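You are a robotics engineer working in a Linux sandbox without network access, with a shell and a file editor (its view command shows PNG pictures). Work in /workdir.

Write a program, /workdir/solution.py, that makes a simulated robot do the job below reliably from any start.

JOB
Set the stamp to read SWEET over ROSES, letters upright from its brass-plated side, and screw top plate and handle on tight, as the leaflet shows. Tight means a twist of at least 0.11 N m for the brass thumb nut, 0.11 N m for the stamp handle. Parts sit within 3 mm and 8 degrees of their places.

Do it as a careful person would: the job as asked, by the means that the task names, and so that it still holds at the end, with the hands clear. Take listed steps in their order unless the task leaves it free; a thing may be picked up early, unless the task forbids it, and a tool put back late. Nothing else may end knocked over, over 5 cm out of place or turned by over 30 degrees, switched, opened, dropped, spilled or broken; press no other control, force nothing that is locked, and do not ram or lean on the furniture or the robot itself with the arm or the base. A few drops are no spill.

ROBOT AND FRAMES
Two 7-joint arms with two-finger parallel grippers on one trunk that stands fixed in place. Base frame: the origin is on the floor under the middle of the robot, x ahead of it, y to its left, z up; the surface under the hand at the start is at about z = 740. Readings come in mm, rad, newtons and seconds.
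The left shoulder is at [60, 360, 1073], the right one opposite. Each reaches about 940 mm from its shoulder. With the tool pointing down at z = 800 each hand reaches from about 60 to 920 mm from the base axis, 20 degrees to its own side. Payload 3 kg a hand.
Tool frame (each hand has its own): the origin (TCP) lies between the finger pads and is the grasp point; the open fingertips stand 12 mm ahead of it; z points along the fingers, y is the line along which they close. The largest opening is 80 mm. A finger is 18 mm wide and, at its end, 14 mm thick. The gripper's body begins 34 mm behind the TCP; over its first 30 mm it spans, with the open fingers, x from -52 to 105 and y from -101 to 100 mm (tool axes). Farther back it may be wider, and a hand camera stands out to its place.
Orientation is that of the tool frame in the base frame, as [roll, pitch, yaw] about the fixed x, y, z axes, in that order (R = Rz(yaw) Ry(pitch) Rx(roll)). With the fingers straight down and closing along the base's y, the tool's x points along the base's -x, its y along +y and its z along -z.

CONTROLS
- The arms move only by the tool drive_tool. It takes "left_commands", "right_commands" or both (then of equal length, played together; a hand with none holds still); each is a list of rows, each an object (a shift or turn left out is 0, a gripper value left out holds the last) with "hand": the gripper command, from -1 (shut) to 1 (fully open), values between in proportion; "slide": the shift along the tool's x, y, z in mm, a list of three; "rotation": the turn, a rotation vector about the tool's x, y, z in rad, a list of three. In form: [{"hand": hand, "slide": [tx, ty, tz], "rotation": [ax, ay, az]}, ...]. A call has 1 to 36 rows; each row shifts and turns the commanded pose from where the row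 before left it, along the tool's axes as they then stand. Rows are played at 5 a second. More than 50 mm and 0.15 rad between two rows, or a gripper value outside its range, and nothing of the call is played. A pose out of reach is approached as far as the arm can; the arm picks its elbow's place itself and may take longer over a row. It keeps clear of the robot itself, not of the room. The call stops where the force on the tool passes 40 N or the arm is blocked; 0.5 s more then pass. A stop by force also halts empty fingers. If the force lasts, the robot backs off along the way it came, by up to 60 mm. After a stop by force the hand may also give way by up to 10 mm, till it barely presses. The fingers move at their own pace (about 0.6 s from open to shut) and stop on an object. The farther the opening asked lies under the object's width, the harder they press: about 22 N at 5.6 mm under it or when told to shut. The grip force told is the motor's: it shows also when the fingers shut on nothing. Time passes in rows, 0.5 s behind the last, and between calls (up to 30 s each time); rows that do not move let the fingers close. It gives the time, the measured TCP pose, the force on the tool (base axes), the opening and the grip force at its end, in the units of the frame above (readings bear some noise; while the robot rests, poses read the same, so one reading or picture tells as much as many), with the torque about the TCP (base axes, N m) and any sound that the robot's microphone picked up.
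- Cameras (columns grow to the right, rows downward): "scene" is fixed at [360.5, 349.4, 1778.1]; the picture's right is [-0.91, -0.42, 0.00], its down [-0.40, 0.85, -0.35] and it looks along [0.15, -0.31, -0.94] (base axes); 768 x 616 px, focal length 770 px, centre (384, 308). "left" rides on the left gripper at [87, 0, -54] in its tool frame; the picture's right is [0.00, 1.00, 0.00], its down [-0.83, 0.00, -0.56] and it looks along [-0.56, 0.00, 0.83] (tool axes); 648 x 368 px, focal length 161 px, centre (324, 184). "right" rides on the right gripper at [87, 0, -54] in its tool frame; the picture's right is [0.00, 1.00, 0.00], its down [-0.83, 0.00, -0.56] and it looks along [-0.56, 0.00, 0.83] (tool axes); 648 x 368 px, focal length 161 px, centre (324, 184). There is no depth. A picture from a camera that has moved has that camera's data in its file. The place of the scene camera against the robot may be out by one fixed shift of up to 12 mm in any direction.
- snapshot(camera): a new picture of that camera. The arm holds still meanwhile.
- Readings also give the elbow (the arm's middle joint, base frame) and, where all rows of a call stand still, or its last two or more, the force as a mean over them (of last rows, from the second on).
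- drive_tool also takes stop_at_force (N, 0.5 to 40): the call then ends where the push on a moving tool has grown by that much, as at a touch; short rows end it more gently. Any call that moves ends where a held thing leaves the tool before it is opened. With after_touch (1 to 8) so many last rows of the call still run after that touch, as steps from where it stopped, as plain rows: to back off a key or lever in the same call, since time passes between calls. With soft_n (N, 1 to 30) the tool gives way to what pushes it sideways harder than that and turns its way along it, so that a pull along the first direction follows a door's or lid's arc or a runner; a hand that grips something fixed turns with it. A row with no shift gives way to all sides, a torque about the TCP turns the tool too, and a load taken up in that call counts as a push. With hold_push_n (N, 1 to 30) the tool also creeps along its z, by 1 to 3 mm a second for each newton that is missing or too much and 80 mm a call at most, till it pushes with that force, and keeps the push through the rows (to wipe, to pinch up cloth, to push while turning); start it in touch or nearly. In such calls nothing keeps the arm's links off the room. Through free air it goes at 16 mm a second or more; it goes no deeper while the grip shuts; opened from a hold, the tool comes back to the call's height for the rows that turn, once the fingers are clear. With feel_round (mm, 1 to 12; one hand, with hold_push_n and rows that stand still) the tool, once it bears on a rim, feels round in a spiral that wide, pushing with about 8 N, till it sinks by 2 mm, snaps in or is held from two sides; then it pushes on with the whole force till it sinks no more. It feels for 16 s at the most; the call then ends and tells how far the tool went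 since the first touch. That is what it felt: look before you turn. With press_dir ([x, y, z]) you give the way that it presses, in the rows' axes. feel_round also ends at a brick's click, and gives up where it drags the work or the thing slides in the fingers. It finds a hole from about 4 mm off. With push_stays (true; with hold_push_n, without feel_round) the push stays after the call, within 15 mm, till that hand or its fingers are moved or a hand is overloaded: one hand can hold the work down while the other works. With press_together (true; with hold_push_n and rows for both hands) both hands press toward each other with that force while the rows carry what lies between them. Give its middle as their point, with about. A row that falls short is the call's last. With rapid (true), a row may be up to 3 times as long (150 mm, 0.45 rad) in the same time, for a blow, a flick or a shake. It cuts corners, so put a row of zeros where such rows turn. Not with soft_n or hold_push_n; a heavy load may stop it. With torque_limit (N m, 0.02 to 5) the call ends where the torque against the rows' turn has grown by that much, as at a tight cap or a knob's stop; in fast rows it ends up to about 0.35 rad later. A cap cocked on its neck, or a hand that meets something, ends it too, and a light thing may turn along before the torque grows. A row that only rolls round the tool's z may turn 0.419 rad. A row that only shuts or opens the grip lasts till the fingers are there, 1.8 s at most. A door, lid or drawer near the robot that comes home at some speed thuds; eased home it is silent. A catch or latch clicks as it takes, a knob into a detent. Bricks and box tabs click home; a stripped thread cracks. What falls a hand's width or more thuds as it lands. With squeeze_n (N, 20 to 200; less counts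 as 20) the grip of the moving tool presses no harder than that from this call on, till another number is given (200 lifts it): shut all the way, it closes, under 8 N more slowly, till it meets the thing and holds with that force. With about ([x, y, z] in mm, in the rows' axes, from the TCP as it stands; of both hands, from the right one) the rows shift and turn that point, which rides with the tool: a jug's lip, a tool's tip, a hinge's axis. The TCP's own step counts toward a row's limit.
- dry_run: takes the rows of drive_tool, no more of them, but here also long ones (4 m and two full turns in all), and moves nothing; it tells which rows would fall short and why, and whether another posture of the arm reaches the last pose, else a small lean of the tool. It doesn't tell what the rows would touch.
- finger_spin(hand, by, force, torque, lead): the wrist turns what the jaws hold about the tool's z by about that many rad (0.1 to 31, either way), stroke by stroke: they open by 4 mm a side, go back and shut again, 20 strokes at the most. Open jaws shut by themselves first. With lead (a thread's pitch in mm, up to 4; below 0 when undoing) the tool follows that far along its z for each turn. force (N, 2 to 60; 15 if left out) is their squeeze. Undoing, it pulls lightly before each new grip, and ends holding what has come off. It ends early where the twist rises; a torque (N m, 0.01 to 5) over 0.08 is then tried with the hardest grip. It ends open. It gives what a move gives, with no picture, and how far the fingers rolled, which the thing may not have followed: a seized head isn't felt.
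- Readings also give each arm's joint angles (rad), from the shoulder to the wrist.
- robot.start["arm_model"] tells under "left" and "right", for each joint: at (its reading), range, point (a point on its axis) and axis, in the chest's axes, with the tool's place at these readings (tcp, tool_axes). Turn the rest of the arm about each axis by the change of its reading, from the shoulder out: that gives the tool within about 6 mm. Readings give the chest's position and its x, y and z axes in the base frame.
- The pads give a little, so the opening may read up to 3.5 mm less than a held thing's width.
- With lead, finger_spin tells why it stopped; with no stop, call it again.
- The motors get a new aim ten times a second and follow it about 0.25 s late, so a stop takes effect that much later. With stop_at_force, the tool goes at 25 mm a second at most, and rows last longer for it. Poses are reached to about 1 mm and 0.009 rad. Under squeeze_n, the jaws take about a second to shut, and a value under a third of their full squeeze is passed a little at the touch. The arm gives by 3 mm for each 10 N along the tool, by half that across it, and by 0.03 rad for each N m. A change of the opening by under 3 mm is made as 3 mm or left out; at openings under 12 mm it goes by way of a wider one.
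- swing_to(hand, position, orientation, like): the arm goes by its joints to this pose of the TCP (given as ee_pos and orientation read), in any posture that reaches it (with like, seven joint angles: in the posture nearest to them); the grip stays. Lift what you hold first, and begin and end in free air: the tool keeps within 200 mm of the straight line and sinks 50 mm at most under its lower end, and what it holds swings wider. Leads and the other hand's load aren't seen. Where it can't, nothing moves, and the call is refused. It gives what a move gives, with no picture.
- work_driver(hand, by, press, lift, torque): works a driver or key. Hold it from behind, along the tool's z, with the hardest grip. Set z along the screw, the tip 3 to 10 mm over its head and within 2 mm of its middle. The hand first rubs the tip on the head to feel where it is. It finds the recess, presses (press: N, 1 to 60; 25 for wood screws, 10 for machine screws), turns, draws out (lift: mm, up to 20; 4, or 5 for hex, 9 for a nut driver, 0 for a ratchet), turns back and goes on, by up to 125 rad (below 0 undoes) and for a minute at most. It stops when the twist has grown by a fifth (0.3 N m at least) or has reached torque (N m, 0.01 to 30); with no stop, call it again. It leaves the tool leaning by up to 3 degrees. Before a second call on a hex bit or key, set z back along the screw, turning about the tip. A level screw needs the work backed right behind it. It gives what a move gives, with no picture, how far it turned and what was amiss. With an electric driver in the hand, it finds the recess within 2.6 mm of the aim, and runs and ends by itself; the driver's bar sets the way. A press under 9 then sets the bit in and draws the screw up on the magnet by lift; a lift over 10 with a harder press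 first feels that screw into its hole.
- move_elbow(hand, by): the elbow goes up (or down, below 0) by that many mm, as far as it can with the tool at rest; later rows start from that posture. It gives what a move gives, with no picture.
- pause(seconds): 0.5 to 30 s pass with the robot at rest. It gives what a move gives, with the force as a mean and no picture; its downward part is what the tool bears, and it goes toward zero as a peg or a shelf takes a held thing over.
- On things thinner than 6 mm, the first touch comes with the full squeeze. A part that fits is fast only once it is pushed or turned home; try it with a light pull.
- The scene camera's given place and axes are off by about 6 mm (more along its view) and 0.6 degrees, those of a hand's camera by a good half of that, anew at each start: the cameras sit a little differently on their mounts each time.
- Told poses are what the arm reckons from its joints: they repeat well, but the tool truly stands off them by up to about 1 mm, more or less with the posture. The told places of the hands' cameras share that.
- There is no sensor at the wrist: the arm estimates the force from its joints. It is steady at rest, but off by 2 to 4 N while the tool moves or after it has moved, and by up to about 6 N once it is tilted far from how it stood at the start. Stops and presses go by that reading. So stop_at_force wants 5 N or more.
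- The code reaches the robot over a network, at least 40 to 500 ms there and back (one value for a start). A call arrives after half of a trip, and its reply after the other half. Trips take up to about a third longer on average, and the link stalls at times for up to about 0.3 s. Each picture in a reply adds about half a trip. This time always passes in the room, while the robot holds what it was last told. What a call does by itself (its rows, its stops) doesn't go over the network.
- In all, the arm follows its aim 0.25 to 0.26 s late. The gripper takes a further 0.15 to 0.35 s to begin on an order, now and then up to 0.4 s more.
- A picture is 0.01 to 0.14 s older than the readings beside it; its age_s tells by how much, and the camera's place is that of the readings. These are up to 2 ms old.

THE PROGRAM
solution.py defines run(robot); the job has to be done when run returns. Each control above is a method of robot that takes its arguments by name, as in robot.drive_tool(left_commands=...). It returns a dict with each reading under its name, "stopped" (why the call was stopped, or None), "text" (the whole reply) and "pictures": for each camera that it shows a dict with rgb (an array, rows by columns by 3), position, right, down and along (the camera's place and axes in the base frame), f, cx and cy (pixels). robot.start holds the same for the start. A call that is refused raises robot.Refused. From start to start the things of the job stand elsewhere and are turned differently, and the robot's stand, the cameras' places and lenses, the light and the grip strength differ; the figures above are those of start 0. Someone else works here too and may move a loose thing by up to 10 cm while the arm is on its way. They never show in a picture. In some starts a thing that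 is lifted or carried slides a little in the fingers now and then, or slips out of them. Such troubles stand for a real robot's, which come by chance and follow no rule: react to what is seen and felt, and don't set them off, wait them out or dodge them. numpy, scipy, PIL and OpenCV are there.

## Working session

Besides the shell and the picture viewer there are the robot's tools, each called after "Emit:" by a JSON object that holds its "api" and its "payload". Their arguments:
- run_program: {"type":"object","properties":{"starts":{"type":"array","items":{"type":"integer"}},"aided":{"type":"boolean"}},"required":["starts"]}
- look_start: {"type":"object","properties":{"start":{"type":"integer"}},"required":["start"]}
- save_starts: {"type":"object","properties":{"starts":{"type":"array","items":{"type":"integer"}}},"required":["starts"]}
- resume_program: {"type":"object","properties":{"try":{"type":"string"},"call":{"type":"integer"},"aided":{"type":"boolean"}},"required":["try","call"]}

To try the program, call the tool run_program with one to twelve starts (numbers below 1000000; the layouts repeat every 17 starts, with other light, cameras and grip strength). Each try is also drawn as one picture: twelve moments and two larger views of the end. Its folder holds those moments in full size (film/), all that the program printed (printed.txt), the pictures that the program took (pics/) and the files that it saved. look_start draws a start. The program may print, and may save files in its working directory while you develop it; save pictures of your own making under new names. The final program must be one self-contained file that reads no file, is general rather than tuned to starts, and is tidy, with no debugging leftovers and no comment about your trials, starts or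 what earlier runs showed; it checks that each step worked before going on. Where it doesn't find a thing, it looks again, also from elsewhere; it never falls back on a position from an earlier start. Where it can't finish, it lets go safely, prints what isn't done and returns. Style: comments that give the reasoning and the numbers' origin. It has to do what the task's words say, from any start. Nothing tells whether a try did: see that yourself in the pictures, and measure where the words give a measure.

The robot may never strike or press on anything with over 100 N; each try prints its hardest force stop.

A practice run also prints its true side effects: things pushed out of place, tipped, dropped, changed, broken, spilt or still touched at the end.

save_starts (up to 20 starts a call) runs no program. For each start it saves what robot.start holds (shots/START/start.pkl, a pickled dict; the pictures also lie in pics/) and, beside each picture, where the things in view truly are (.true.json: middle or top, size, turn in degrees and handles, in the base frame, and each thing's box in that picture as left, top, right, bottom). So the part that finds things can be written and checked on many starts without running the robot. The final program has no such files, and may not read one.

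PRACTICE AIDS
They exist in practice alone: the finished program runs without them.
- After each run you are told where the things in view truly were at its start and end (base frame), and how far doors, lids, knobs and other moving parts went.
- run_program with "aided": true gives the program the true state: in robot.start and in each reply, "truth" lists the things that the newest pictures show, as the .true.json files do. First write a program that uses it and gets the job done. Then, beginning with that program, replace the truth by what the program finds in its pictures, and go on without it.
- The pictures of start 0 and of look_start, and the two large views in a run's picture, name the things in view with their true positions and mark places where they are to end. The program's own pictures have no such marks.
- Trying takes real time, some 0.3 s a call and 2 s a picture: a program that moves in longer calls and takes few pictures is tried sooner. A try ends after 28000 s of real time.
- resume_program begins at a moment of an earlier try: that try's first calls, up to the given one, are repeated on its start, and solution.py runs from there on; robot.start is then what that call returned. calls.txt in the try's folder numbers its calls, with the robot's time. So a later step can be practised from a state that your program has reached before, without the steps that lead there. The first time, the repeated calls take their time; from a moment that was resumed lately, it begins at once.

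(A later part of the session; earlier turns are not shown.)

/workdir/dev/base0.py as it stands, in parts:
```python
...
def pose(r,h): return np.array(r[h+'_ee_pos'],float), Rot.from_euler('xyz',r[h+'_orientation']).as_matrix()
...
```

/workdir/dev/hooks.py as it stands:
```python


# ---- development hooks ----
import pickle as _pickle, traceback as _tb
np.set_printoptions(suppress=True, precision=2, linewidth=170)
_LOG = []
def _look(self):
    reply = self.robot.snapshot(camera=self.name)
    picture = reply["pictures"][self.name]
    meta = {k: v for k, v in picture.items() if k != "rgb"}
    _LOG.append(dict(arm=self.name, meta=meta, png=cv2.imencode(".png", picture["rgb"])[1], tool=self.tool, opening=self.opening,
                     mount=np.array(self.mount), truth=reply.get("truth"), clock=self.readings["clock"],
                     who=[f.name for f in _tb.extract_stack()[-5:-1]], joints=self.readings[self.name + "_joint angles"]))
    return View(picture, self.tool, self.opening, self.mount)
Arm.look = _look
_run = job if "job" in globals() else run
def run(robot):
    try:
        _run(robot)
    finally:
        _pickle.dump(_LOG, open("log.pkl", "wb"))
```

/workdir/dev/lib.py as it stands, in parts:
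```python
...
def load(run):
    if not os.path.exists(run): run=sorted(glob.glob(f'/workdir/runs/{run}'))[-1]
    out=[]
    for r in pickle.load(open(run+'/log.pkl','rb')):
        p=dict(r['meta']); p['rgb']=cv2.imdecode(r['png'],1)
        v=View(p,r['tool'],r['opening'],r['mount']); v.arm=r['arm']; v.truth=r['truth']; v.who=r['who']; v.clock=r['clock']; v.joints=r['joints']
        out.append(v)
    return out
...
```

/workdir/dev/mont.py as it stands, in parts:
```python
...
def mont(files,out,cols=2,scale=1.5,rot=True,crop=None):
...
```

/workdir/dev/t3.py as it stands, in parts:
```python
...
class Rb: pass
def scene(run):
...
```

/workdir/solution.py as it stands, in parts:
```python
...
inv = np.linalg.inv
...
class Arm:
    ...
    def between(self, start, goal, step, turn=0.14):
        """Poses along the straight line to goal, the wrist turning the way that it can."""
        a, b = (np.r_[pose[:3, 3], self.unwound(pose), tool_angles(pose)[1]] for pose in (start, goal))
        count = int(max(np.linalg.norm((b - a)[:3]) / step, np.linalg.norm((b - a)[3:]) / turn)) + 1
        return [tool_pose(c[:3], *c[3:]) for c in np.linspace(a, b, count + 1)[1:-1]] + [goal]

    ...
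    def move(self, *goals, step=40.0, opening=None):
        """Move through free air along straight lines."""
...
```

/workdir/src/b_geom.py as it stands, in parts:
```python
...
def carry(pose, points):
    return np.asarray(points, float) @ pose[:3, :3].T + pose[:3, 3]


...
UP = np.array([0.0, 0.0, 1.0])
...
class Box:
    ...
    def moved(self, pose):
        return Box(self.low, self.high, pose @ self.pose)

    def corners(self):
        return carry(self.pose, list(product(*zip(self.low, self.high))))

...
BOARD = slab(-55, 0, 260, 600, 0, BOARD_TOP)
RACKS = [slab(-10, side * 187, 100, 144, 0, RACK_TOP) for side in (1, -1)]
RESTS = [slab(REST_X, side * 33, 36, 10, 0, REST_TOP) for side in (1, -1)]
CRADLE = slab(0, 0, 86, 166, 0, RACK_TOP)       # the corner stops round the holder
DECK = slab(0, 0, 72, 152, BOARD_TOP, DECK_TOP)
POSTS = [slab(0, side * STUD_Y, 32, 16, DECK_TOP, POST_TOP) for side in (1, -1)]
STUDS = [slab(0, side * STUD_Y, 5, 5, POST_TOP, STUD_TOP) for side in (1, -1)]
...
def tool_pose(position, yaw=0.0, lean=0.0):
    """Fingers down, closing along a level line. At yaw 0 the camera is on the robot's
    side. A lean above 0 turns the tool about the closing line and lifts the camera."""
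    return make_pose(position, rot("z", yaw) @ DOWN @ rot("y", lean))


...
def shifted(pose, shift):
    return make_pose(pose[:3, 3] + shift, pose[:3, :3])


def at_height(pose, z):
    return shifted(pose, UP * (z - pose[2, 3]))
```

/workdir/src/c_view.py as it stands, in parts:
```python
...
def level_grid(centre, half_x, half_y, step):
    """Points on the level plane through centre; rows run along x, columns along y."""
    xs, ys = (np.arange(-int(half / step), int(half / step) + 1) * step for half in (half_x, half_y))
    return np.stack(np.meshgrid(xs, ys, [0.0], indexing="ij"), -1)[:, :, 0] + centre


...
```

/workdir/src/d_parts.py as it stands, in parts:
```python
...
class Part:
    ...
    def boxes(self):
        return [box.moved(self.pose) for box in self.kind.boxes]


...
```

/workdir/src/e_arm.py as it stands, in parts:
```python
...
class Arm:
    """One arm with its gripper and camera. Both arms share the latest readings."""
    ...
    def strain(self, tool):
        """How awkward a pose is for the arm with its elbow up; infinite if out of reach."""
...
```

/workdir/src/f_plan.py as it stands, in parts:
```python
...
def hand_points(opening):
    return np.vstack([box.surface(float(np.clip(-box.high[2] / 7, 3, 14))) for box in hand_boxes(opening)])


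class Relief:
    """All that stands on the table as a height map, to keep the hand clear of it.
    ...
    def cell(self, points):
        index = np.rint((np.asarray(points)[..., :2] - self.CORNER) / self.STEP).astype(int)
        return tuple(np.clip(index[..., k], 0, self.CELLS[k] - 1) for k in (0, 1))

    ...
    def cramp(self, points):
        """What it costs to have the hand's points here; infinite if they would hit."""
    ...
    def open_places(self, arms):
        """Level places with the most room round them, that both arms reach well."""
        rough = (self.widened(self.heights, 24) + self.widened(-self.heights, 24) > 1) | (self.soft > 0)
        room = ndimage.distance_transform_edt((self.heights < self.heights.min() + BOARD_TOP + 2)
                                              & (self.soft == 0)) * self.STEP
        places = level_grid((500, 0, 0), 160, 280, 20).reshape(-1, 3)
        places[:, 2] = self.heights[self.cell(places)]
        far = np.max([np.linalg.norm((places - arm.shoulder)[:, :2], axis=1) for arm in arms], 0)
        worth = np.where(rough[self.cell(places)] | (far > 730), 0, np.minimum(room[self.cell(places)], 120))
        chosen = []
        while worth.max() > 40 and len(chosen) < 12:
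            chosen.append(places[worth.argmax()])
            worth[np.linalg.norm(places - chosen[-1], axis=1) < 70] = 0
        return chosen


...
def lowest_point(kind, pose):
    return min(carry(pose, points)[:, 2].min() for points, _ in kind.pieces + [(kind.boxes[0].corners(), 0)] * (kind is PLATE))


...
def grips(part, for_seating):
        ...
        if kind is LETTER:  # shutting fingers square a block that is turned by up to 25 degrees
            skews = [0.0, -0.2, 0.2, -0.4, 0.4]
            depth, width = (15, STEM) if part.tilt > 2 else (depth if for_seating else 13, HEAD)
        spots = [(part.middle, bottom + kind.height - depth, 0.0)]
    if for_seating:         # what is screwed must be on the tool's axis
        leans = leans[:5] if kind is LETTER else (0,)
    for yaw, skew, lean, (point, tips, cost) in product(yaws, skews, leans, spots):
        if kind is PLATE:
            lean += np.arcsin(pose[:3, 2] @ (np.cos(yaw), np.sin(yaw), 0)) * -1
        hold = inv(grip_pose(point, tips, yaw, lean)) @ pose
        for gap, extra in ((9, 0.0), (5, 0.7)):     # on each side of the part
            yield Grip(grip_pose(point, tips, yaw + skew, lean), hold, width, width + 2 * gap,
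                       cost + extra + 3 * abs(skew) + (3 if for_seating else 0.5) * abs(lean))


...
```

```bash
cd /workdir && cat dev/base1.py dev/e4.py dev/e5.py dev/e6.py; ls runs pics viz
```

```text
import numpy as np, cv2, time, pickle
from scipy.spatial.transform import Rotation as Rot
np.set_printoptions(suppress=True,precision=2,linewidth=150)
def Rz(a): return Rot.from_euler('z',a).as_matrix()
def Ry(a): return Rot.from_euler('y',a).as_matrix()
DOWN=np.diag([-1.,1,-1])
def TR(yaw,lean=0): return Rz(yaw)@DOWN@Ry(lean)
class A:
    def __init__(s,robot,h):
        s.robot=robot; s.h=h; s.r=robot.start; s.log=[]
    @property
    def p(s): return np.array(s.r[s.h+'_ee_pos'],float)
    @property
    def R(s): return Rot.from_euler('xyz',s.r[s.h+'_orientation']).as_matrix()
    def rows(s,poses):
        p0,R0=s.p,s.R; out=[]
        for p,R in poses:
            out.append({'slide':(R0.T@(p-p0)).tolist(),'rotation':Rot.from_matrix(R0.T@R).as_rotvec().tolist()}); p0,R0=p,R
        return out
    def line(s,p,R,step):
        p=np.array(p,float); p0,R0=s.p,s.R
        rv=Rot.from_matrix(R0.T@R).as_rotvec()
        n=max(1,int(np.ceil(max(np.linalg.norm(p-p0)/step,np.linalg.norm(rv)/.14))))
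        return [(p0+(p-p0)*t,R0@Rot.from_rotvec(rv*t).as_matrix()) for t in np.arange(1,n+1)/n]
    def dv(s,rows,**kw):
        s.r=s.robot.drive_tool(**{s.h+'_commands':rows},**kw); return s.r
    def go(s,p,R,step=40,w=None,**kw):
        rows=s.rows(s.line(p,R,step))
        if w is not None: rows[0]['hand']=w/40-1
        while rows:
            s.dv(rows[:36],**kw); rows=rows[36:]
            if s.r['stopped']: break
        return s.r
    def grip(s,w): s.dv([{'hand':w/40-1}]); s.show('grip')
    def show(s,tag,p=None,R=None):
        r=s.r;h=s.h
        print(tag,s.p if p is None else s.p-p,'' if R is None else Rot.from_matrix(s.R@R.T).as_rotvec()*1000,'F',r[h+'_contact_force'],'T',r[h+'_wrist_torque'],'w',r[h+'_width'],r[h+'_gripper_force'],'t',r['clock'],r['stopped'],[l for l in r['text'].split('\n') if not l.startswith(('left','right','chest','clock','stopped'))])
    def fine(s,p,R,n=4,tol=.2):
        e=[]
        for i in range(n):
            e.append(np.linalg.norm((s.p-p)[:2]))
            if e[-1]<tol: break
            s.go(p,R)
        e.append(np.linalg.norm((s.p-p)[:2]))
        return np.array(e)
    def snap(s,name,c=None):
        r=s.robot.snapshot(camera=c or s.h); s.log.append((name,c or s.h,r,s.r)); return r
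    def truth(s,name,near):
        t=s.snap('t').get('truth',[])
        t=[x for x in t if name in x['name']]
        if t:
            x=min(t,key=lambda x:np.linalg.norm(np.array(x['centre'])-near)); print('   truth',x)
    def save(s): pickle.dump(s.log,open('log.pkl','wb'))
def run(robot):
    l=A(robot,'left'); l.go([422,500,1050],DOWN)
    a=A(robot,'right'); a.r=l.r
    rng=np.random.default_rng(0)
    a.go([690,0,840],DOWN)
    for mode in ('iter','dither','spiral'):
      for i in range(6):
        p=np.array([680,30,830.])+rng.uniform(-30,30,3)*[1,1,.3]
        a.go(p,DOWN)
        if mode=='iter': print(mode,a.fine(p,DOWN,6))
        else:
            e=[np.linalg.norm((a.p-p)[:2])]
            for k in range(3):
                if mode=='dither': off=[np.array([1,1,0])*m for m in (2,-1.5,1,-.6,0)]
                else: off=[np.array([np.cos(j*1.9),np.sin(j*1.9),0])*m for j,m in enumerate((2,2,1.6,1.2,.9,.6,.3,0))]
                a.dv(a.rows([(p+o,DOWN) for o in off])); e.append(np.linalg.norm((a.p-p)[:2]))
            print(mode,np.array(e))
    B=np.array([553.3,-194.7,781]); R=TR(np.radians(104))
    a.go(B+[0,0,70],R,w=36); a.go(B+[0,0,40],R); a.fine(B+[0,0,40],R); a.snap('pre')
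    a.go(B+[0,0,4],R,step=10); a.fine(B+[0,0,4],R); a.show('at',B,R)
    a.grip(0); a.go(B+[0,0,60],R,step=20); a.snap('held')
    P=np.array([689.3,84.4,784.])
    a.go(P+[0,0,60],DOWN); a.snap('above')
    for off in ([0,0],[.8,0],[-.8,0],[0,.8],[0,-.8],[1.3,0],[0,1.3],[2.2,0]):
        q=P+[*off,24]
        a.go(q,DOWN,step=15); e=a.fine(q,DOWN); a.show(f'hover {off}',P,DOWN)
        if off==[0,0]: a.snap('hover')
        a.go(q-[0,0,16],DOWN,step=2,stop_at_force=6); a.show('  down',P,DOWN)
        if off==[0,0]: a.snap('in')
        if a.r['stopped']:
            a.dv([{}]*2,hold_push_n=6,feel_round=2.5); a.show('  feel',P,DOWN)
        a.go(a.p+[0,0,20],DOWN,step=10)
    q=P+[0,0,24]; a.go(q,DOWN); a.fine(q,DOWN); a.snap('hover2')
    a.go(q-[0,0,11],DOWN,step=2,stop_at_force=6); a.show('  down',P,DOWN)
    a.grip(30); a.go(q+[0,0,30],DOWN); a.truth('letter',P)
    a.save()
def run(robot):
    l=A(robot,'left'); l.go([422,500,1050],DOWN)
    a=A(robot,'right'); a.r=l.r
    def tr(name,near):
        t=[x for x in a.snap('t').get('truth',[]) if name in x['name']]
        x=min(t,key=lambda x:np.linalg.norm(np.array(x['centre'])-near)); print('  truth',x['centre'],x['yaw'],x['tilt'],x['foot_top_z']); return np.array(x['centre'])+[.3,.3,0]
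    B=np.array([547.3,40.3,763]); R=TR(np.pi/2)
    a.go(B+[0,0,90],R,w=76); a.go(B+[0,0,30],R)
    a.go(B,R,step=10); a.fine(B,R,2)
    a.grip(0); a.go(B+[0,0,70],R,step=20)
    P=np.array([672.3,40.3,789.])
    a.go(P+[0,0,40],R); a.go(P+[0,0,16],R,step=10); a.fine(P+[0,0,16],R)
    a.go(P-[0,0,3],R,step=2,stop_at_force=6); a.show('down',P,R)
    a.grip(72); a.go(P+[0,0,70],R)
    N=np.array([470.3,-57.7,754.]); R=TR(0)
    a.go(N+[0,0,90],R,w=36); a.go(N+[0,0,50],R); N=tr('nut',N)+[0,0,7]; a.go(N+[0,0,50],R)
    a.go(N+[0,0,20],R); a.snap('nut'); a.go(N,R,step=10); a.fine(N,R,2); a.snap('nut'); a.grip(0); a.go(N+[0,0,90],R,step=20); a.snap('nutheld')
    P=np.array([672.3,40.3-67,801.])
    a.go(P+[0,0,40],R); a.go(P+[0,0,14],R,step=10); a.fine(P+[0,0,14],R); a.snap('hover'); a.show('hover',P,R)
    a.go(P,R,step=1.5,stop_at_force=6); a.show('down',P,R); tr('nut',P)
    for i in range(6):
        a.r=robot.finger_spin(hand='right',by=31,lead=0.8,torque=0.16); a.show('spin',P,R); tr('nut',P)
        if a.r['stopped']: break
    a.go(P+[0,0,60],a.R); a.go(P+[0,0,60],DOWN); a.snap('done')
    H=np.array([698.,-237,762]); R=TR(np.radians(20))
    a.go(H+[0,0,90],R,w=44); H=tr('handle',H); e=np.array([np.cos(.35),np.sin(.35),0]); G=H+e*7+[0,0,8]
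    a.go(G+[0,0,40],R); a.snap('handle'); a.go(G,R,step=10); a.grip(0); a.go(G+[0,0,90],R,step=20); a.snap('hheld')
    S=np.array([400,0,761.]); R=TR(np.pi/2)
    a.go(S+[0,0,90],R); a.go(S+[0,0,10],R); a.go(S-[0,0,1],R,step=2,stop_at_force=6); a.show('laid'); a.grip(44); a.go(S+[0,0,60],R); tr('handle',S)
    a.go(S+[0,0,60],TR(0)); a.snap('handle'); a.go(S+[20,0,30],TR(0)); a.snap('handle'); a.go(S+[0,0,60],TR(0))
    R=TR(-np.pi/2,-.52); a.go(S+[0,0,60],R); a.snap('handle'); a.go(S+[0,0,-4],R,step=8); a.show('tilted'); a.grip(0); a.go(S+[0,0,60],R,step=20); a.snap('hheld')
    R=TR(-np.pi/2,-.52+np.radians(79)); a.go(S+[0,0,60],R); a.go(S+[0,0,22],R,step=15); a.go(S+[0,0,3],R,step=1.5,stop_at_force=6); a.show('stood'); print(a.r['right_joint angles'])
    a.grip(50); a.go(S+[0,0,70],R,step=15); H=tr('handle',S); R=TR(0); a.go(S+[0,0,70],R); a.snap('stand'); a.go(S+[40,0,60],TR(0,-.4));a.snap('stand')
    G=np.r_[H[:2],773.]; a.go(G+[0,0,40],R); a.go(G,R,step=10); a.fine(G,R,2); a.snap('stand'); a.grip(0); a.go(G+[0,0,100],R,step=20); a.snap('hheld')
    P=np.array([672.3,40.6,787+33.])
    a.go(P+[0,0,40],R); a.go(P+[0,0,16],R,step=10); a.fine(P+[0,0,16],R); a.snap('hover'); a.show('hover',P,R)
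    a.go(P,R,step=1.5,stop_at_force=6); a.show('down',P,R); tr('handle',P)
    for i in range(6):
        a.r=robot.finger_spin(hand='right',by=31,lead=0.8,torque=0.16); a.show('spin',P,R); tr('handle',P)
        if a.r['stopped']: break
    a.go(P+[0,0,60],a.R); a.go(P+[-50,0,30],DOWN); a.snap('done')
    a.save()
def run(robot):
    a=A(robot,'right')
    def tr(name,near):
        t=[x for x in a.snap('t').get('truth',[]) if name in x['name']]
        x=min(t,key=lambda x:np.linalg.norm(np.array(x['centre'])-near)); print('  truth',name,x['centre'],x['yaw'],x['tilt'],x['foot_top_z']); return np.array(x['centre'])+[.3,.3,0]
    for name,P,w in (('nut',np.array([672.6,-26.9,804.]),30),('handle',np.array([672.3,39.6,824.]),44)):
        a.go(np.r_[a.p[:2],870],a.R); a.go(np.r_[P[:2],870],DOWN,w=w); a.go(P,DOWN,step=10); tr(name,P)
        for tq in (.16,.22,.3,.4,.6,1.):
            a.r=robot.finger_spin(hand='right',by=3,lead=0.8,torque=tq); print(tq,a.r['stopped'],a.r['fingers rolled'],a.r['strokes'],a.r['clock'],[k for k in a.r if 'sound' in k or 'heard' in k]); tr(name,P); tr('holder',P)
            a.go(P,DOWN)
pics:

runs:
002_start0
003_start0
004_start0
005_start0
006_start0
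007_start0
008_start0
009_start0
010_start17
010_start19
010_start23
011_start34
011_start36
011_start39
011_start40
011_start43
011_start44
012_start35
012_start37
012_start38
012_start41
012_start42
012_start45
012_start46
012_start47
012_start48
012_start49
012_start50

viz:
a.png
b.png
m0.png
m1.png
m2.png
```

View /workdir/start0/pics/000_scene.png

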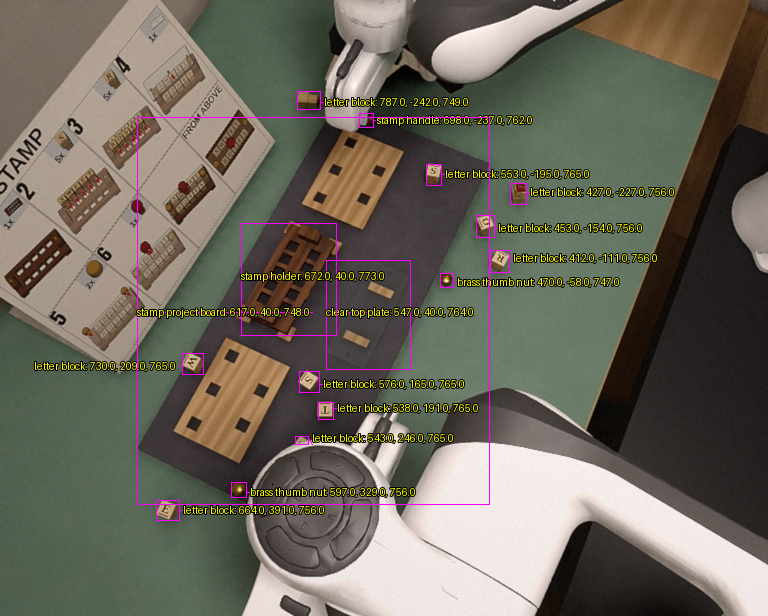

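```bash
cd /workdir && export OMP_NUM_THREADS=1 OPENBLAS_NUM_THREADS=1; for r in runs/00*; do echo $r $(ls $r/pics | wc -l) $(ls $r | tr '\n' ' '); done; cat dev/mont.py; python3 - <<'E'
import pickle,glob
for r in sorted(glob.glob('runs/00*/log.pkl')):
    L=pickle.load(open(r,'rb')); print(r,[x[0] for x in L][:40])
E
```

```text
runs/002_start0 30 calls.txt film film.png log.pkl pics printed.txt solution.py
runs/003_start0 50 calls.txt film film.png log.pkl pics printed.txt solution.py
runs/004_start0 6 calls.txt film film.png pics printed.txt solution.py
runs/005_start0 20 calls.txt film film.png log.pkl pics printed.txt solution.py
runs/006_start0 32 calls.txt film film.png log.pkl pics printed.txt solution.py
runs/007_start0 56 calls.txt film film.png log.pkl pics printed.txt solution.py
runs/008_start0 62 calls.txt film film.png log.pkl pics printed.txt solution.py
runs/009_start0 52 calls.txt film film.png pics printed.txt solution.py
import cv2,sys,numpy as np
def mont(files,out,cols=2,scale=1.5,rot=True,crop=None):
    ims=[]
    for f in files:
        im=cv2.imread(f) if isinstance(f,str) else f
        if crop: im=im[crop[1]:crop[3],crop[0]:crop[2]]
        if rot: im=im[::-1,::-1]
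        im=cv2.resize(im,None,fx=scale,fy=scale,interpolation=cv2.INTER_CUBIC)
        if isinstance(f,str): cv2.putText(im,f.split('/')[-1][:-4],(5,15),0,0.5,(0,255,255),1)
        ims.append(im)
    h=max(i.shape[0] for i in ims); w=max(i.shape[1] for i in ims)
    ims=[cv2.copyMakeBorder(i,0,h-i.shape[0],0,w-i.shape[1],cv2.BORDER_CONSTANT) for i in ims]
    while len(ims)%cols: ims.append(np.zeros_like(ims[0]))
    cv2.imwrite(out,np.vstack([np.hstack(ims[i:i+cols]) for i in range(0,len(ims),cols)]))
runs/002_start0/log.pkl ['a', 'b', 'c', 'plate', 'd', 'leaf', 'handle', 'lying', 'upside', 'blocks', 'nut', 'scene']
runs/003_start0/log.pkl ['cal', 'cal', 'cal', 'cal', 'cal', 'cal', 'cal', 'cal', 'cal', 'cal', 'cal', 'cal', 'cal', 'cal', 'front', 'front', 'hand', 'hand', 'hand', 'self', 'hand', 'hand']
runs/005_start0/log.pkl ['pre', 'held', 'above', 'hover', 'in', 'hover2', 't']
runs/006_start0/log.pkl ['plate', 'plate', 'held', 'hover', 'in', 't', 'nut', 'nut', 'nutheld', 'hover', 'in', 't', 'done']
runs/007_start0/log.pkl ['t', 'nut', 'nut', 'nutheld', 'hover', 't', 't', 'done', 't', 'handle', 'hheld', 't', 'handle', 'handle', 'handle', 'hheld', 't', 'stand', 'stand', 'stand', 'hheld', 'hover', 't', 't', 'done']
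runs/008_start0/log.pkl ['t', 'nut', 'nut', 'nutheld', 'hover', 't', 't', 't', 't', 'done', 't', 'handle', 'hheld', 't', 'handle', 'handle', 'handle', 'hheld', 't', 'stand', 'stand', 'stand', 'hheld', 'hover', 't', 't', 't', 'done']
```

```bash
cd /workdir && export OMP_NUM_THREADS=1 OPENBLAS_NUM_THREADS=1; python3 - <<'E'
exec(open('dev/lib.py').read())
ims=[]
for r,names in (('005',['held','above','hover']),('006',['held','hover']),('008',['nutheld','hover'])):
    L=pickle.load(open(f'runs/{r}_start0/log.pkl','rb'))
    for x in L:
        if x[0] in names: ims.append(np.ascontiguousarray(x[2]['pictures'][x[1]]['rgb'][...,::-1]))
mont(ims,'viz/a.png',cols=2,scale=2.4,crop=(154,40,494,230))
E
```

```text
(no output)
```

View /workdir/viz/a.png

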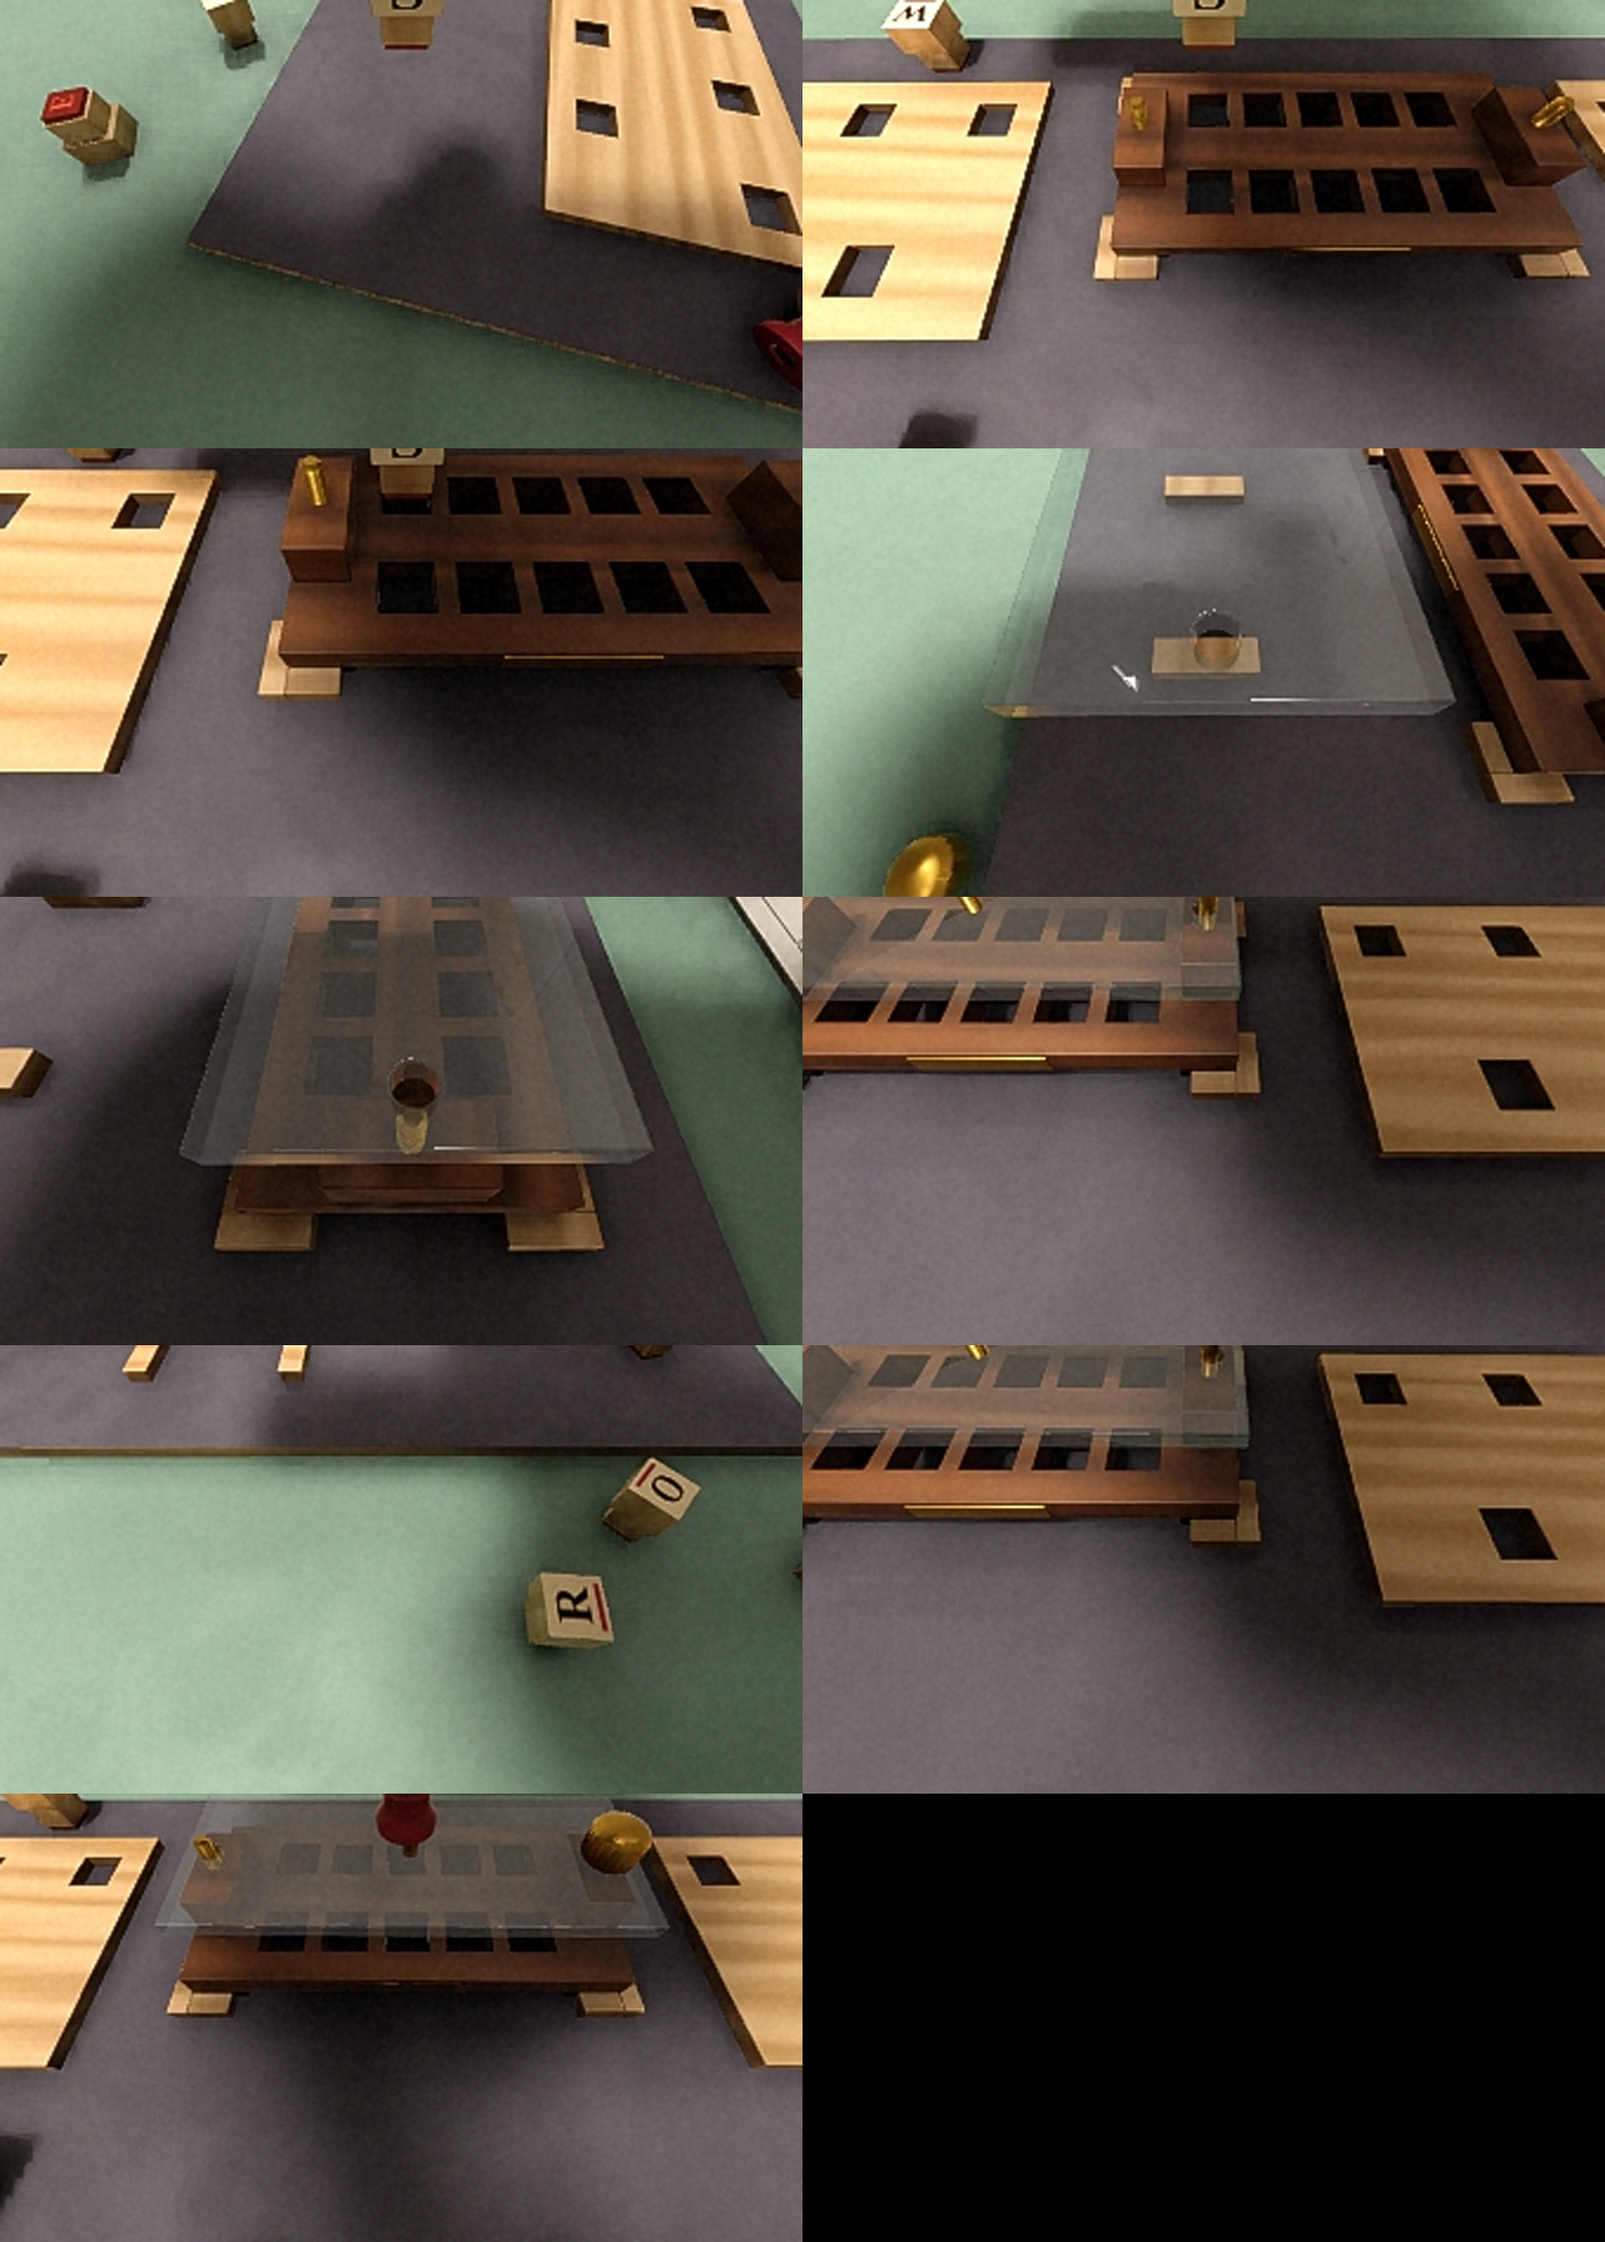

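```bash
cd /workdir && export OMP_NUM_THREADS=1 OPENBLAS_NUM_THREADS=1; cat runs/012_start35/printed.txt | tail -15; tail -5 runs/012_start35/calls.txt | cut -c1-300; cat runs/008_start0/printed.txt | cut -c1-260; python3 - <<'E'
import json,glob,pickle,numpy as np
for s in range(17):
    d=pickle.load(open(f'shots/{s}/start.pkl','rb'))
    T=json.load(open(glob.glob(f'shots/{s}/pics/*scene*.true.json')[0]))['things']
    b=[t for t in T if 'board' in t['name']][0]
    print(s,d['chest position'],d['left_ee_pos'],d['right_ee_pos'],b['centre'],b.get('foot_top_z'),sorted({t['name'] for t in T}-{'letter block','brass thumb nut','stamp handle','clear top plate','stamp holder','stamp project board'}))
E
```

```text
kit (array([671.52,  91.45, 736.33]), -0.0168366290643745)
left [-1.66 -0.49 -1.38] [ 4.02 -1.92 -2.66] [671.53  90.17 738.37] -0.0006 0.95 38.9
Traceback (most recent call last):
  File "solution.py", line 606, in run
    _run(robot)
    ~~~~^^^^^^^
  File "solution.py", line 579, in job
    cost, p = min(opts, key=lambda o: o[0])
              ~~~^^^^^^^^^^^^^^^^^^^^^^^^^^
ValueError: min() iterable argument is empty
32 53.6 s snapshot
33 57.5 s drive_tool
34 57.7 s snapshot
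35 62.6 s drive_tool
36 62.9 s snapshot
grip [546.8  40.8 762.7]  F [0.6, -0.9, 0.6] T [-0.01, 0.23, -0.04] w 57.4 21.8 t 11.0 None []
down [ 0.5 -0.3  0.1] [2.   0.41 1.8 ] F [2.1, -0.7, 1.9] T [0.02, 0.27, -0.01] w 57.4 21.5 t 22.3 stopped in row 10 (right hand): the force on the tool changed by as much as was asked; the commanded pose now lies on the row's line, as far along as the tool go
grip [672.8  39.9 789.1]  F [2.2, -0.6, 2.0] T [-0.01, 0.29, -0.01] w 71.4 0.1 t 23.7 None []
  truth [470.0, -58.0, 747.0] 144.0 0 [740.0, 754.0]
grip [469.7 -57.1 754.1]  F [0.6, -1.6, 2.0] T [0.04, 0.22, -0.04] w 17.1 22.1 t 36.9 None []
hover [ 0.6  0.  14. ] [-6.6   1.99  3.6 ] F [0.3, -1.6, 0.8] T [0.14, 0.23, -0.07] w 17.1 21.6 t 46.0 None []
down [-0.2  0.3  6.9] [-0.58  5.   -5.59] F [0.7, -2.7, 1.7] T [0.26, 0.17, 0.05] w 17.1 21.5 t 48.9 stopped in row 9 (right hand): the force on the tool changed by as much as was asked; the commanded pose now lies on the row's line, as far along as the tool g
  truth [672.0, -27.0, 801.0] 146.0 0 [794.0, 808.0]
spin [-0.6 -0.5  6.7] [   13.92     8.07 -1588.59] F [3.0, -0.8, 1.9] T [0.01, 0.32, -0.06] w 28.0 0.1 t 108.9 None ['fingers rolled: 17.279', 'strokes: 7']
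  truth [672.0, -27.0, 799.0] -123.0 0 [792.0, 806.0]
spin [-0.9 -1.3  4.9] [   13.79    -6.12 -1591.6 ] F [-0.7, 0.7, 2.7] T [-0.1, 0.01, 0.08] w 27.7 0.0 t 178.2 None ['fingers rolled: 18.85', 'strokes: 7']
  truth [672.0, -27.0, 796.0] -112.0 0 [789.0, 803.0]
spin [-0.3 -0.4  5.4] [  3.62  -8.48 455.6 ] F [2.7, -1.9, 2.1] T [0.07, 0.43, 0.0] w 26.6 0.0 t 202.3 the twist at the wrist rose to the torque asked for ['fingers rolled: 2.059', 'strokes: 3']
  truth [672.0, -27.0, 796.0] 138.0 0 [789.0, 803.0]
  truth [698.0, -238.0, 762.0] 159.0 79 [741.0, 783.0]
grip [ 704.5 -235.2  769.7]  F [-0.7, -2.0, 0.9] T [0.13, 0.02, 0.01] w 27.4 21.7 t 214.6 None []
laid [400.4   0.4 760.5]  F [1.1, -1.3, 1.2] T [0.03, 0.22, 0.06] w 27.4 21.9 t 222.8 None []
grip [400.4   0.4 760.5]  F [1.3, -1.2, 1.5] T [0.01, 0.24, 0.06] w 43.4 0.0 t 223.9 None []
  truth [403.0, -8.0, 753.0] -135.0 79 [732.0, 774.0]
tilted [400.6  -0.1 757.3]  F [-0.5, -0.4, 1.6] T [-0.04, -0.02, 0.2] w 43.4 0.0 t 237.2 None []
grip [400.6  -0.1 756.9]  F [-0.7, -0.1, 1.8] T [-0.08, -0.05, 0.21] w 27.4 22.2 t 239.1 None []
stood [400.4  -0.5 770.6]  F [1.6, -3.1, 1.8] T [0.09, 0.21, 0.02] w 26.9 22.1 t 248.0 stopped in row 11 (right hand): the force on the tool changed by as much as was asked; the commanded pose now lies on the row's line, as far along as the tool got []
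[1.625, 0.74, -0.887, 2.442, 2.183, 1.148, 0.595]
grip [400.5  -0.5 770.6]  F [1.5, -3.3, 1.9] T [0.1, 0.2, 0.02] w 50.1 0.0 t 249.3 None []
  truth [404.0, 2.0, 761.0] -104.0 0 [740.0, 782.0]
grip [404.3   2.3 773. ]  F [2.1, -3.9, 2.5] T [0.3, 0.23, 0.06] w 26.6 22.1 t 264.5 None []
hover [-0.1  0.1 16.4] [1.59 0.   1.59] F [-0.2, -1.4, 0.6] T [0.05, 0.14, -0.08] w 26.6 22.2 t 271.0 None []
down [ 0.9 -0.2  8.7] [0.59 0.   1.59] F [-0.4, -2.3, 0.6] T [-0.06, -0.09, -0.03] w 26.6 22.5 t 273.7 stopped in row 9 (right hand): the force on the tool changed by as much as was asked; the commanded pose now lies on the row's line, as far along as the tool
  truth [672.0, 40.0, 817.0] -104.0 0 [796.0, 838.0]
spin [-0.8 -0.4  7.7] [    2.82    -2.83 -1575.59] F [-0.2, -2.5, 0.5] T [0.28, 0.19, -0.07] w 41.4 0.2 t 335.5 None ['fingers rolled: 17.279', 'strokes: 7']
  truth [672.0, 39.0, 811.0] -15.0 0 [790.0, 832.0]
spin [-0.2 -0.7  7.7] [  -8.22   -5.5  1637.59] F [-0.1, -1.1, 2.3] T [0.08, 0.05, -0.03] w 41.4 0.0 t 368.1 the twist at the wrist rose to the torque asked for ['fingers rolled: 3.037', 'strokes: 4']
  truth [672.0, 39.0, 810.0] 169.0 0 [789.0, 831.0]
0 [-0.1, -0.1, 1072.9] [422.2, 334.1, 1077.1] [622.1, -156.6, 997.9] [617.0, 40.0, 748.0] [740.0, 757.0] []
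1 [-0.2, 0.0, 1073.1] [487.5, 406.3, 1042.3] [407.5, -49.7, 1095.7] [617.0, 90.0, 748.0] [740.0, 757.0] []
2 [0.0, 0.2, 1073.0] [600.8, 272.3, 1057.2] [502.1, -320.9, 1024.1] [667.0, -60.0, 748.0] [740.0, 757.0] []
3 [-0.0, 0.1, 1073.0] [505.3, 285.2, 1043.1] [556.4, -159.6, 997.9] [617.0, 40.0, 748.0] [740.0, 757.0] []
4 [0.0, -0.1, 1072.8] [610.2, 266.3, 1051.0] [635.4, -289.7, 1075.1] [617.0, -60.0, 748.0] [740.0, 757.0] []
5 [0.0, 0.1, 1073.2] [596.9, 205.8, 1008.2] [607.0, -286.5, 1094.0] [617.0, -10.0, 748.0] [740.0, 757.0] []
6 [-0.2, 0.1, 1073.0] [279.4, 718.6, 1011.1] [480.8, -65.3, 1023.7] [717.0, 140.0, 748.0] [740.0, 757.0] []
7 [-0.2, -0.0, 1073.1] [579.6, 219.4, 1045.2] [666.6, -208.6, 1045.2] [667.0, -10.0, 748.0] [740.0, 757.0] []
8 [-0.1, 0.0, 1073.1] [511.7, 168.8, 1053.4] [561.3, -229.0, 1101.1] [667.0, -10.0, 748.0] [740.0, 757.0] []
9 [0.0, -0.0, 1073.0] [546.7, 266.6, 1066.5] [639.3, -271.9, 1089.6] [667.0, -10.0, 748.0] [740.0, 757.0] []Traceback (most recent call last):
  File "<stdin>", line 5, in <module>
IndexError: list index out of range
```

```bash
cd /workdir && export OMP_NUM_THREADS=1 OPENBLAS_NUM_THREADS=1; python3 - <<'E'
import re
def sub(f,a,b):
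    s=open(f).read(); assert s.count(a)==1,(f,a,s.count(a)); open(f,'w').write(s.replace(a,b))
f='src/f_plan.py'
sub(f,'''    return min(carry(pose, points)[:, 2].min() for points, _ in kind.pieces + [(kind.boxes[0].corners(), 0)] * (kind is PLATE))
''','''    points = kind.boxes[0].corners() if kind is PLATE else np.vstack([points for points, _ in kind.pieces])
    return carry(pose, points)[:, 2].min()
''')
sub(f,'''np.sin(yaw), 0)) * -1''','''np.sin(yaw), 0))''')
sub(f,'''        places = level_grid((500, 0, 0), 160, 280, 20).reshape(-1, 3)''','''        places = level_grid((520, 0, 0), 140, 280, 20).reshape(-1, 3)''')
sub(f,'''        worth = np.where(rough[self.cell(places)] | (far > 730), 0, np.minimum(room[self.cell(places)], 120))
''','''        worth = np.minimum(room[self.cell(places)], 110) - np.abs(places[:, 0] - 460) / 10
        worth[rough[self.cell(places)] | (far > 730)] = 0
''')
E
cat > dev/t4.py <<'E'
exec(open('dev/t3.py').read().split("if __name__")[0])
k,lf,cl,parts=scene('011_start40'); d=pickle.load(open('shots/0/start.pkl','rb')); r=Rb(); r.start=d
arms=[Arm(r,n,dict(d)) for n in('left','right')]
fx=[b.moved(k) for b in [BOARD]+RACKS+RESTS+[CRADLE,DECK]+POSTS+STUDS]+lf
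rel=Relief(k[2,3],fx,cl); print(k[:3,3],lf[0].pose[:3,3])
for arm in arms:
  for yaw in np.arange(-3.14,3.14,np.pi/6):
    t=tool_pose(k[:3,3]+(0,0,49+33),yaw)
    print(arm.name,round(yaw,2),round(arm.strain(t),2),round(arm.strain(at_height(t,842)),2),rel.cramp(carry(shifted(t,24*UP),hand_points(28))),rel.cramp(carry(t,hand_points(28))))
E
python3 dev/t4.py
```

```text
[772.13 140.24 739.62] [899.92 126.87 740.12]
left -3.14 0.4 0.39 0.0 0.0
left -2.62 0.35 0.34 0.0 0.0
left -2.09 0.33 0.32 0.0 0.0
left -1.57 0.32 0.31 0.0 0.0
left -1.05 0.31 0.3 0.0 0.0
left -0.52 0.32 0.31 0.0 0.0
left 0.0 0.33 0.32 0.0 0.0
left 0.53 0.35 0.35 0.0 0.0
left 1.05 0.41 0.41 0.0 0.0
left 1.57 0.76 0.76 0.0 0.0
left 2.1 inf inf 0.0 0.0
left 2.62 0.63 0.62 0.0 0.0
right -3.14 inf inf 0.0 0.0
right -2.62 inf inf 0.0 0.0
right -2.09 inf inf 0.0 0.0
right -1.57 inf inf 0.0 0.0
right -1.05 inf inf 0.0 0.0
right -0.52 inf inf 0.0 0.0
right 0.0 inf inf 0.0 0.0
right 0.53 inf inf 0.0 0.0
right 1.05 inf inf 0.0 0.0
right 1.57 inf inf 0.0 0.0
right 2.1 inf inf 0.0 0.0
right 2.62 inf inf 0.0 0.0
```

```bash
cd /workdir && export OMP_NUM_THREADS=1 OPENBLAS_NUM_THREADS=1; python3 dev/t3.py 011_start40 011_start34 2>&1 | tail -50
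```

```text
011_start40 6 direct 9 16s
   seat block E l c3.7 lean -0.24>-0.24 op 37 gc 1.3
   shift block R at [  65. -151.   25.] tilt 0.0 (direct inf) r c1.4 lean 0.52>0.52 op 37 gc 0.3 to [ 463. -159.]
   seat block R l c1.0 lean 0.00>0.00 op 37 gc 0.0
   shift block E at [  68. -270.   25.] tilt 0.0 (direct inf) r c1.1 lean -0.24>-0.24 op 37 gc 0.1 to [461.  80.]
   seat block E l c1.2 lean 0.00>0.00 op 37 gc 0.0
   shift block S at [-227.  160.   10.] tilt 1.6 (direct inf) r c1.4 lean -0.52>1.05 op 37 gc 0.3 to [ 406. -196.]
   seat block S l c1.1 lean 0.00>0.00 op 37 gc 0.0
   shift handle None at [-106. -116.   23.] tilt 1.6 (direct inf) l c1.6 lean -0.40>1.10 op 46 gc 0.2 to [462. 239.]
   shift handle None at [-312.  100.   21.] tilt 0.0 (direct inf) r c0.7 lean 0.00>0.00 op 46 gc 0.0 to [460. 160.]
   seat handle None l c1.3 lean 0.00>0.00 op 46 gc 0.0
011_start34 0 direct 11 41s
   shift block E at [-245. -267.   16.] tilt 3.1 (direct inf) r c1.1 lean 0.85>-0.45 op 33 gc 0.4 to [392. -33.]
   shift block E at [-293.  -81.   10.] tilt 1.6 (direct inf) l c2.2 lean 0.85>-0.65 op 37 gc 0.4 to [383. 214.]
   seat block E r c1.2 lean 0.00>0.00 op 37 gc 0.0
   shift block E at [ 115. -283.   10.] tilt 1.6 (direct inf) r c7.0 lean 0.00>0.00 op 37 gc 0.0 to [414. 157.]
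   shift block E at [-253.  119.   10.] tilt 1.6 (direct inf) l c2.6 lean 0.85>-0.65 op 37 gc 0.4 to [383. -46.]
   seat block E l c1.1 lean 0.00>0.00 op 37 gc 0.0
   shift handle None at [  26. -277.   22.] tilt 1.4 (direct inf) r c2.4 lean -0.24>1.14 op 46 gc 1.3 to [ 405. -112.]
   seat handle None l c0.9 lean 0.00>0.00 op 46 gc 0.0
```

```bash
cd /workdir && cat > dev/x_dry.py <<'E'

def job(robot):
    import pickle
    readings = dict(robot.start)
    arms = [Arm(robot, name, readings) for name in ("left", "right")]
    for arm in arms:
        arm.move(tool_pose((380, arm.side * 480, 1000)))
    rng = np.random.default_rng(int(readings['left_ee_pos'][0]))
    out = []
    for i in range(330):
        arm = arms[i % 2]
        lean = rng.choice([0, 0, 0, -0.24, 0.24, -0.5, 0.5, -0.65, 0.85, 1.1])
        goal = tool_pose((rng.uniform(380, 900), arm.side * rng.uniform(-250, 500), 770), rng.uniform(-np.pi, np.pi), lean)
        over = at_height(goal, 842)
        poses = arm.between(arm.tool, over, 60, 0.25) + arm.between(over, goal, 40)
        rows, last = [], arm.tool
        for pose in poses:
            step, last = inv(last) @ pose, pose
            rows.append({"slide": step[:3, 3].tolist(), "rotation": Rotation.from_matrix(step[:3, :3]).as_rotvec().tolist()})
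        try:
            text = robot.dry_run(**{arm.name + "_commands": rows})['text']
        except robot.Refused as e:
            text = 'refused ' + str(e)
        out.append((arm.name, goal, poses, text))
    pickle.dump(out, open('dry.pkl', 'wb'))
E
cat > dev/build.sh <<'E'
#!/bin/bash
# build.sh [extra files...]  -> solution.py
cd /workdir; cat src/*.py "$@" > solution.py; python3 -m py_compile solution.py && wc -l solution.py
E
chmod +x dev/build.sh; dev/build.sh dev/x_dry.py dev/hooks.py
```

```text
1212 solution.py
```

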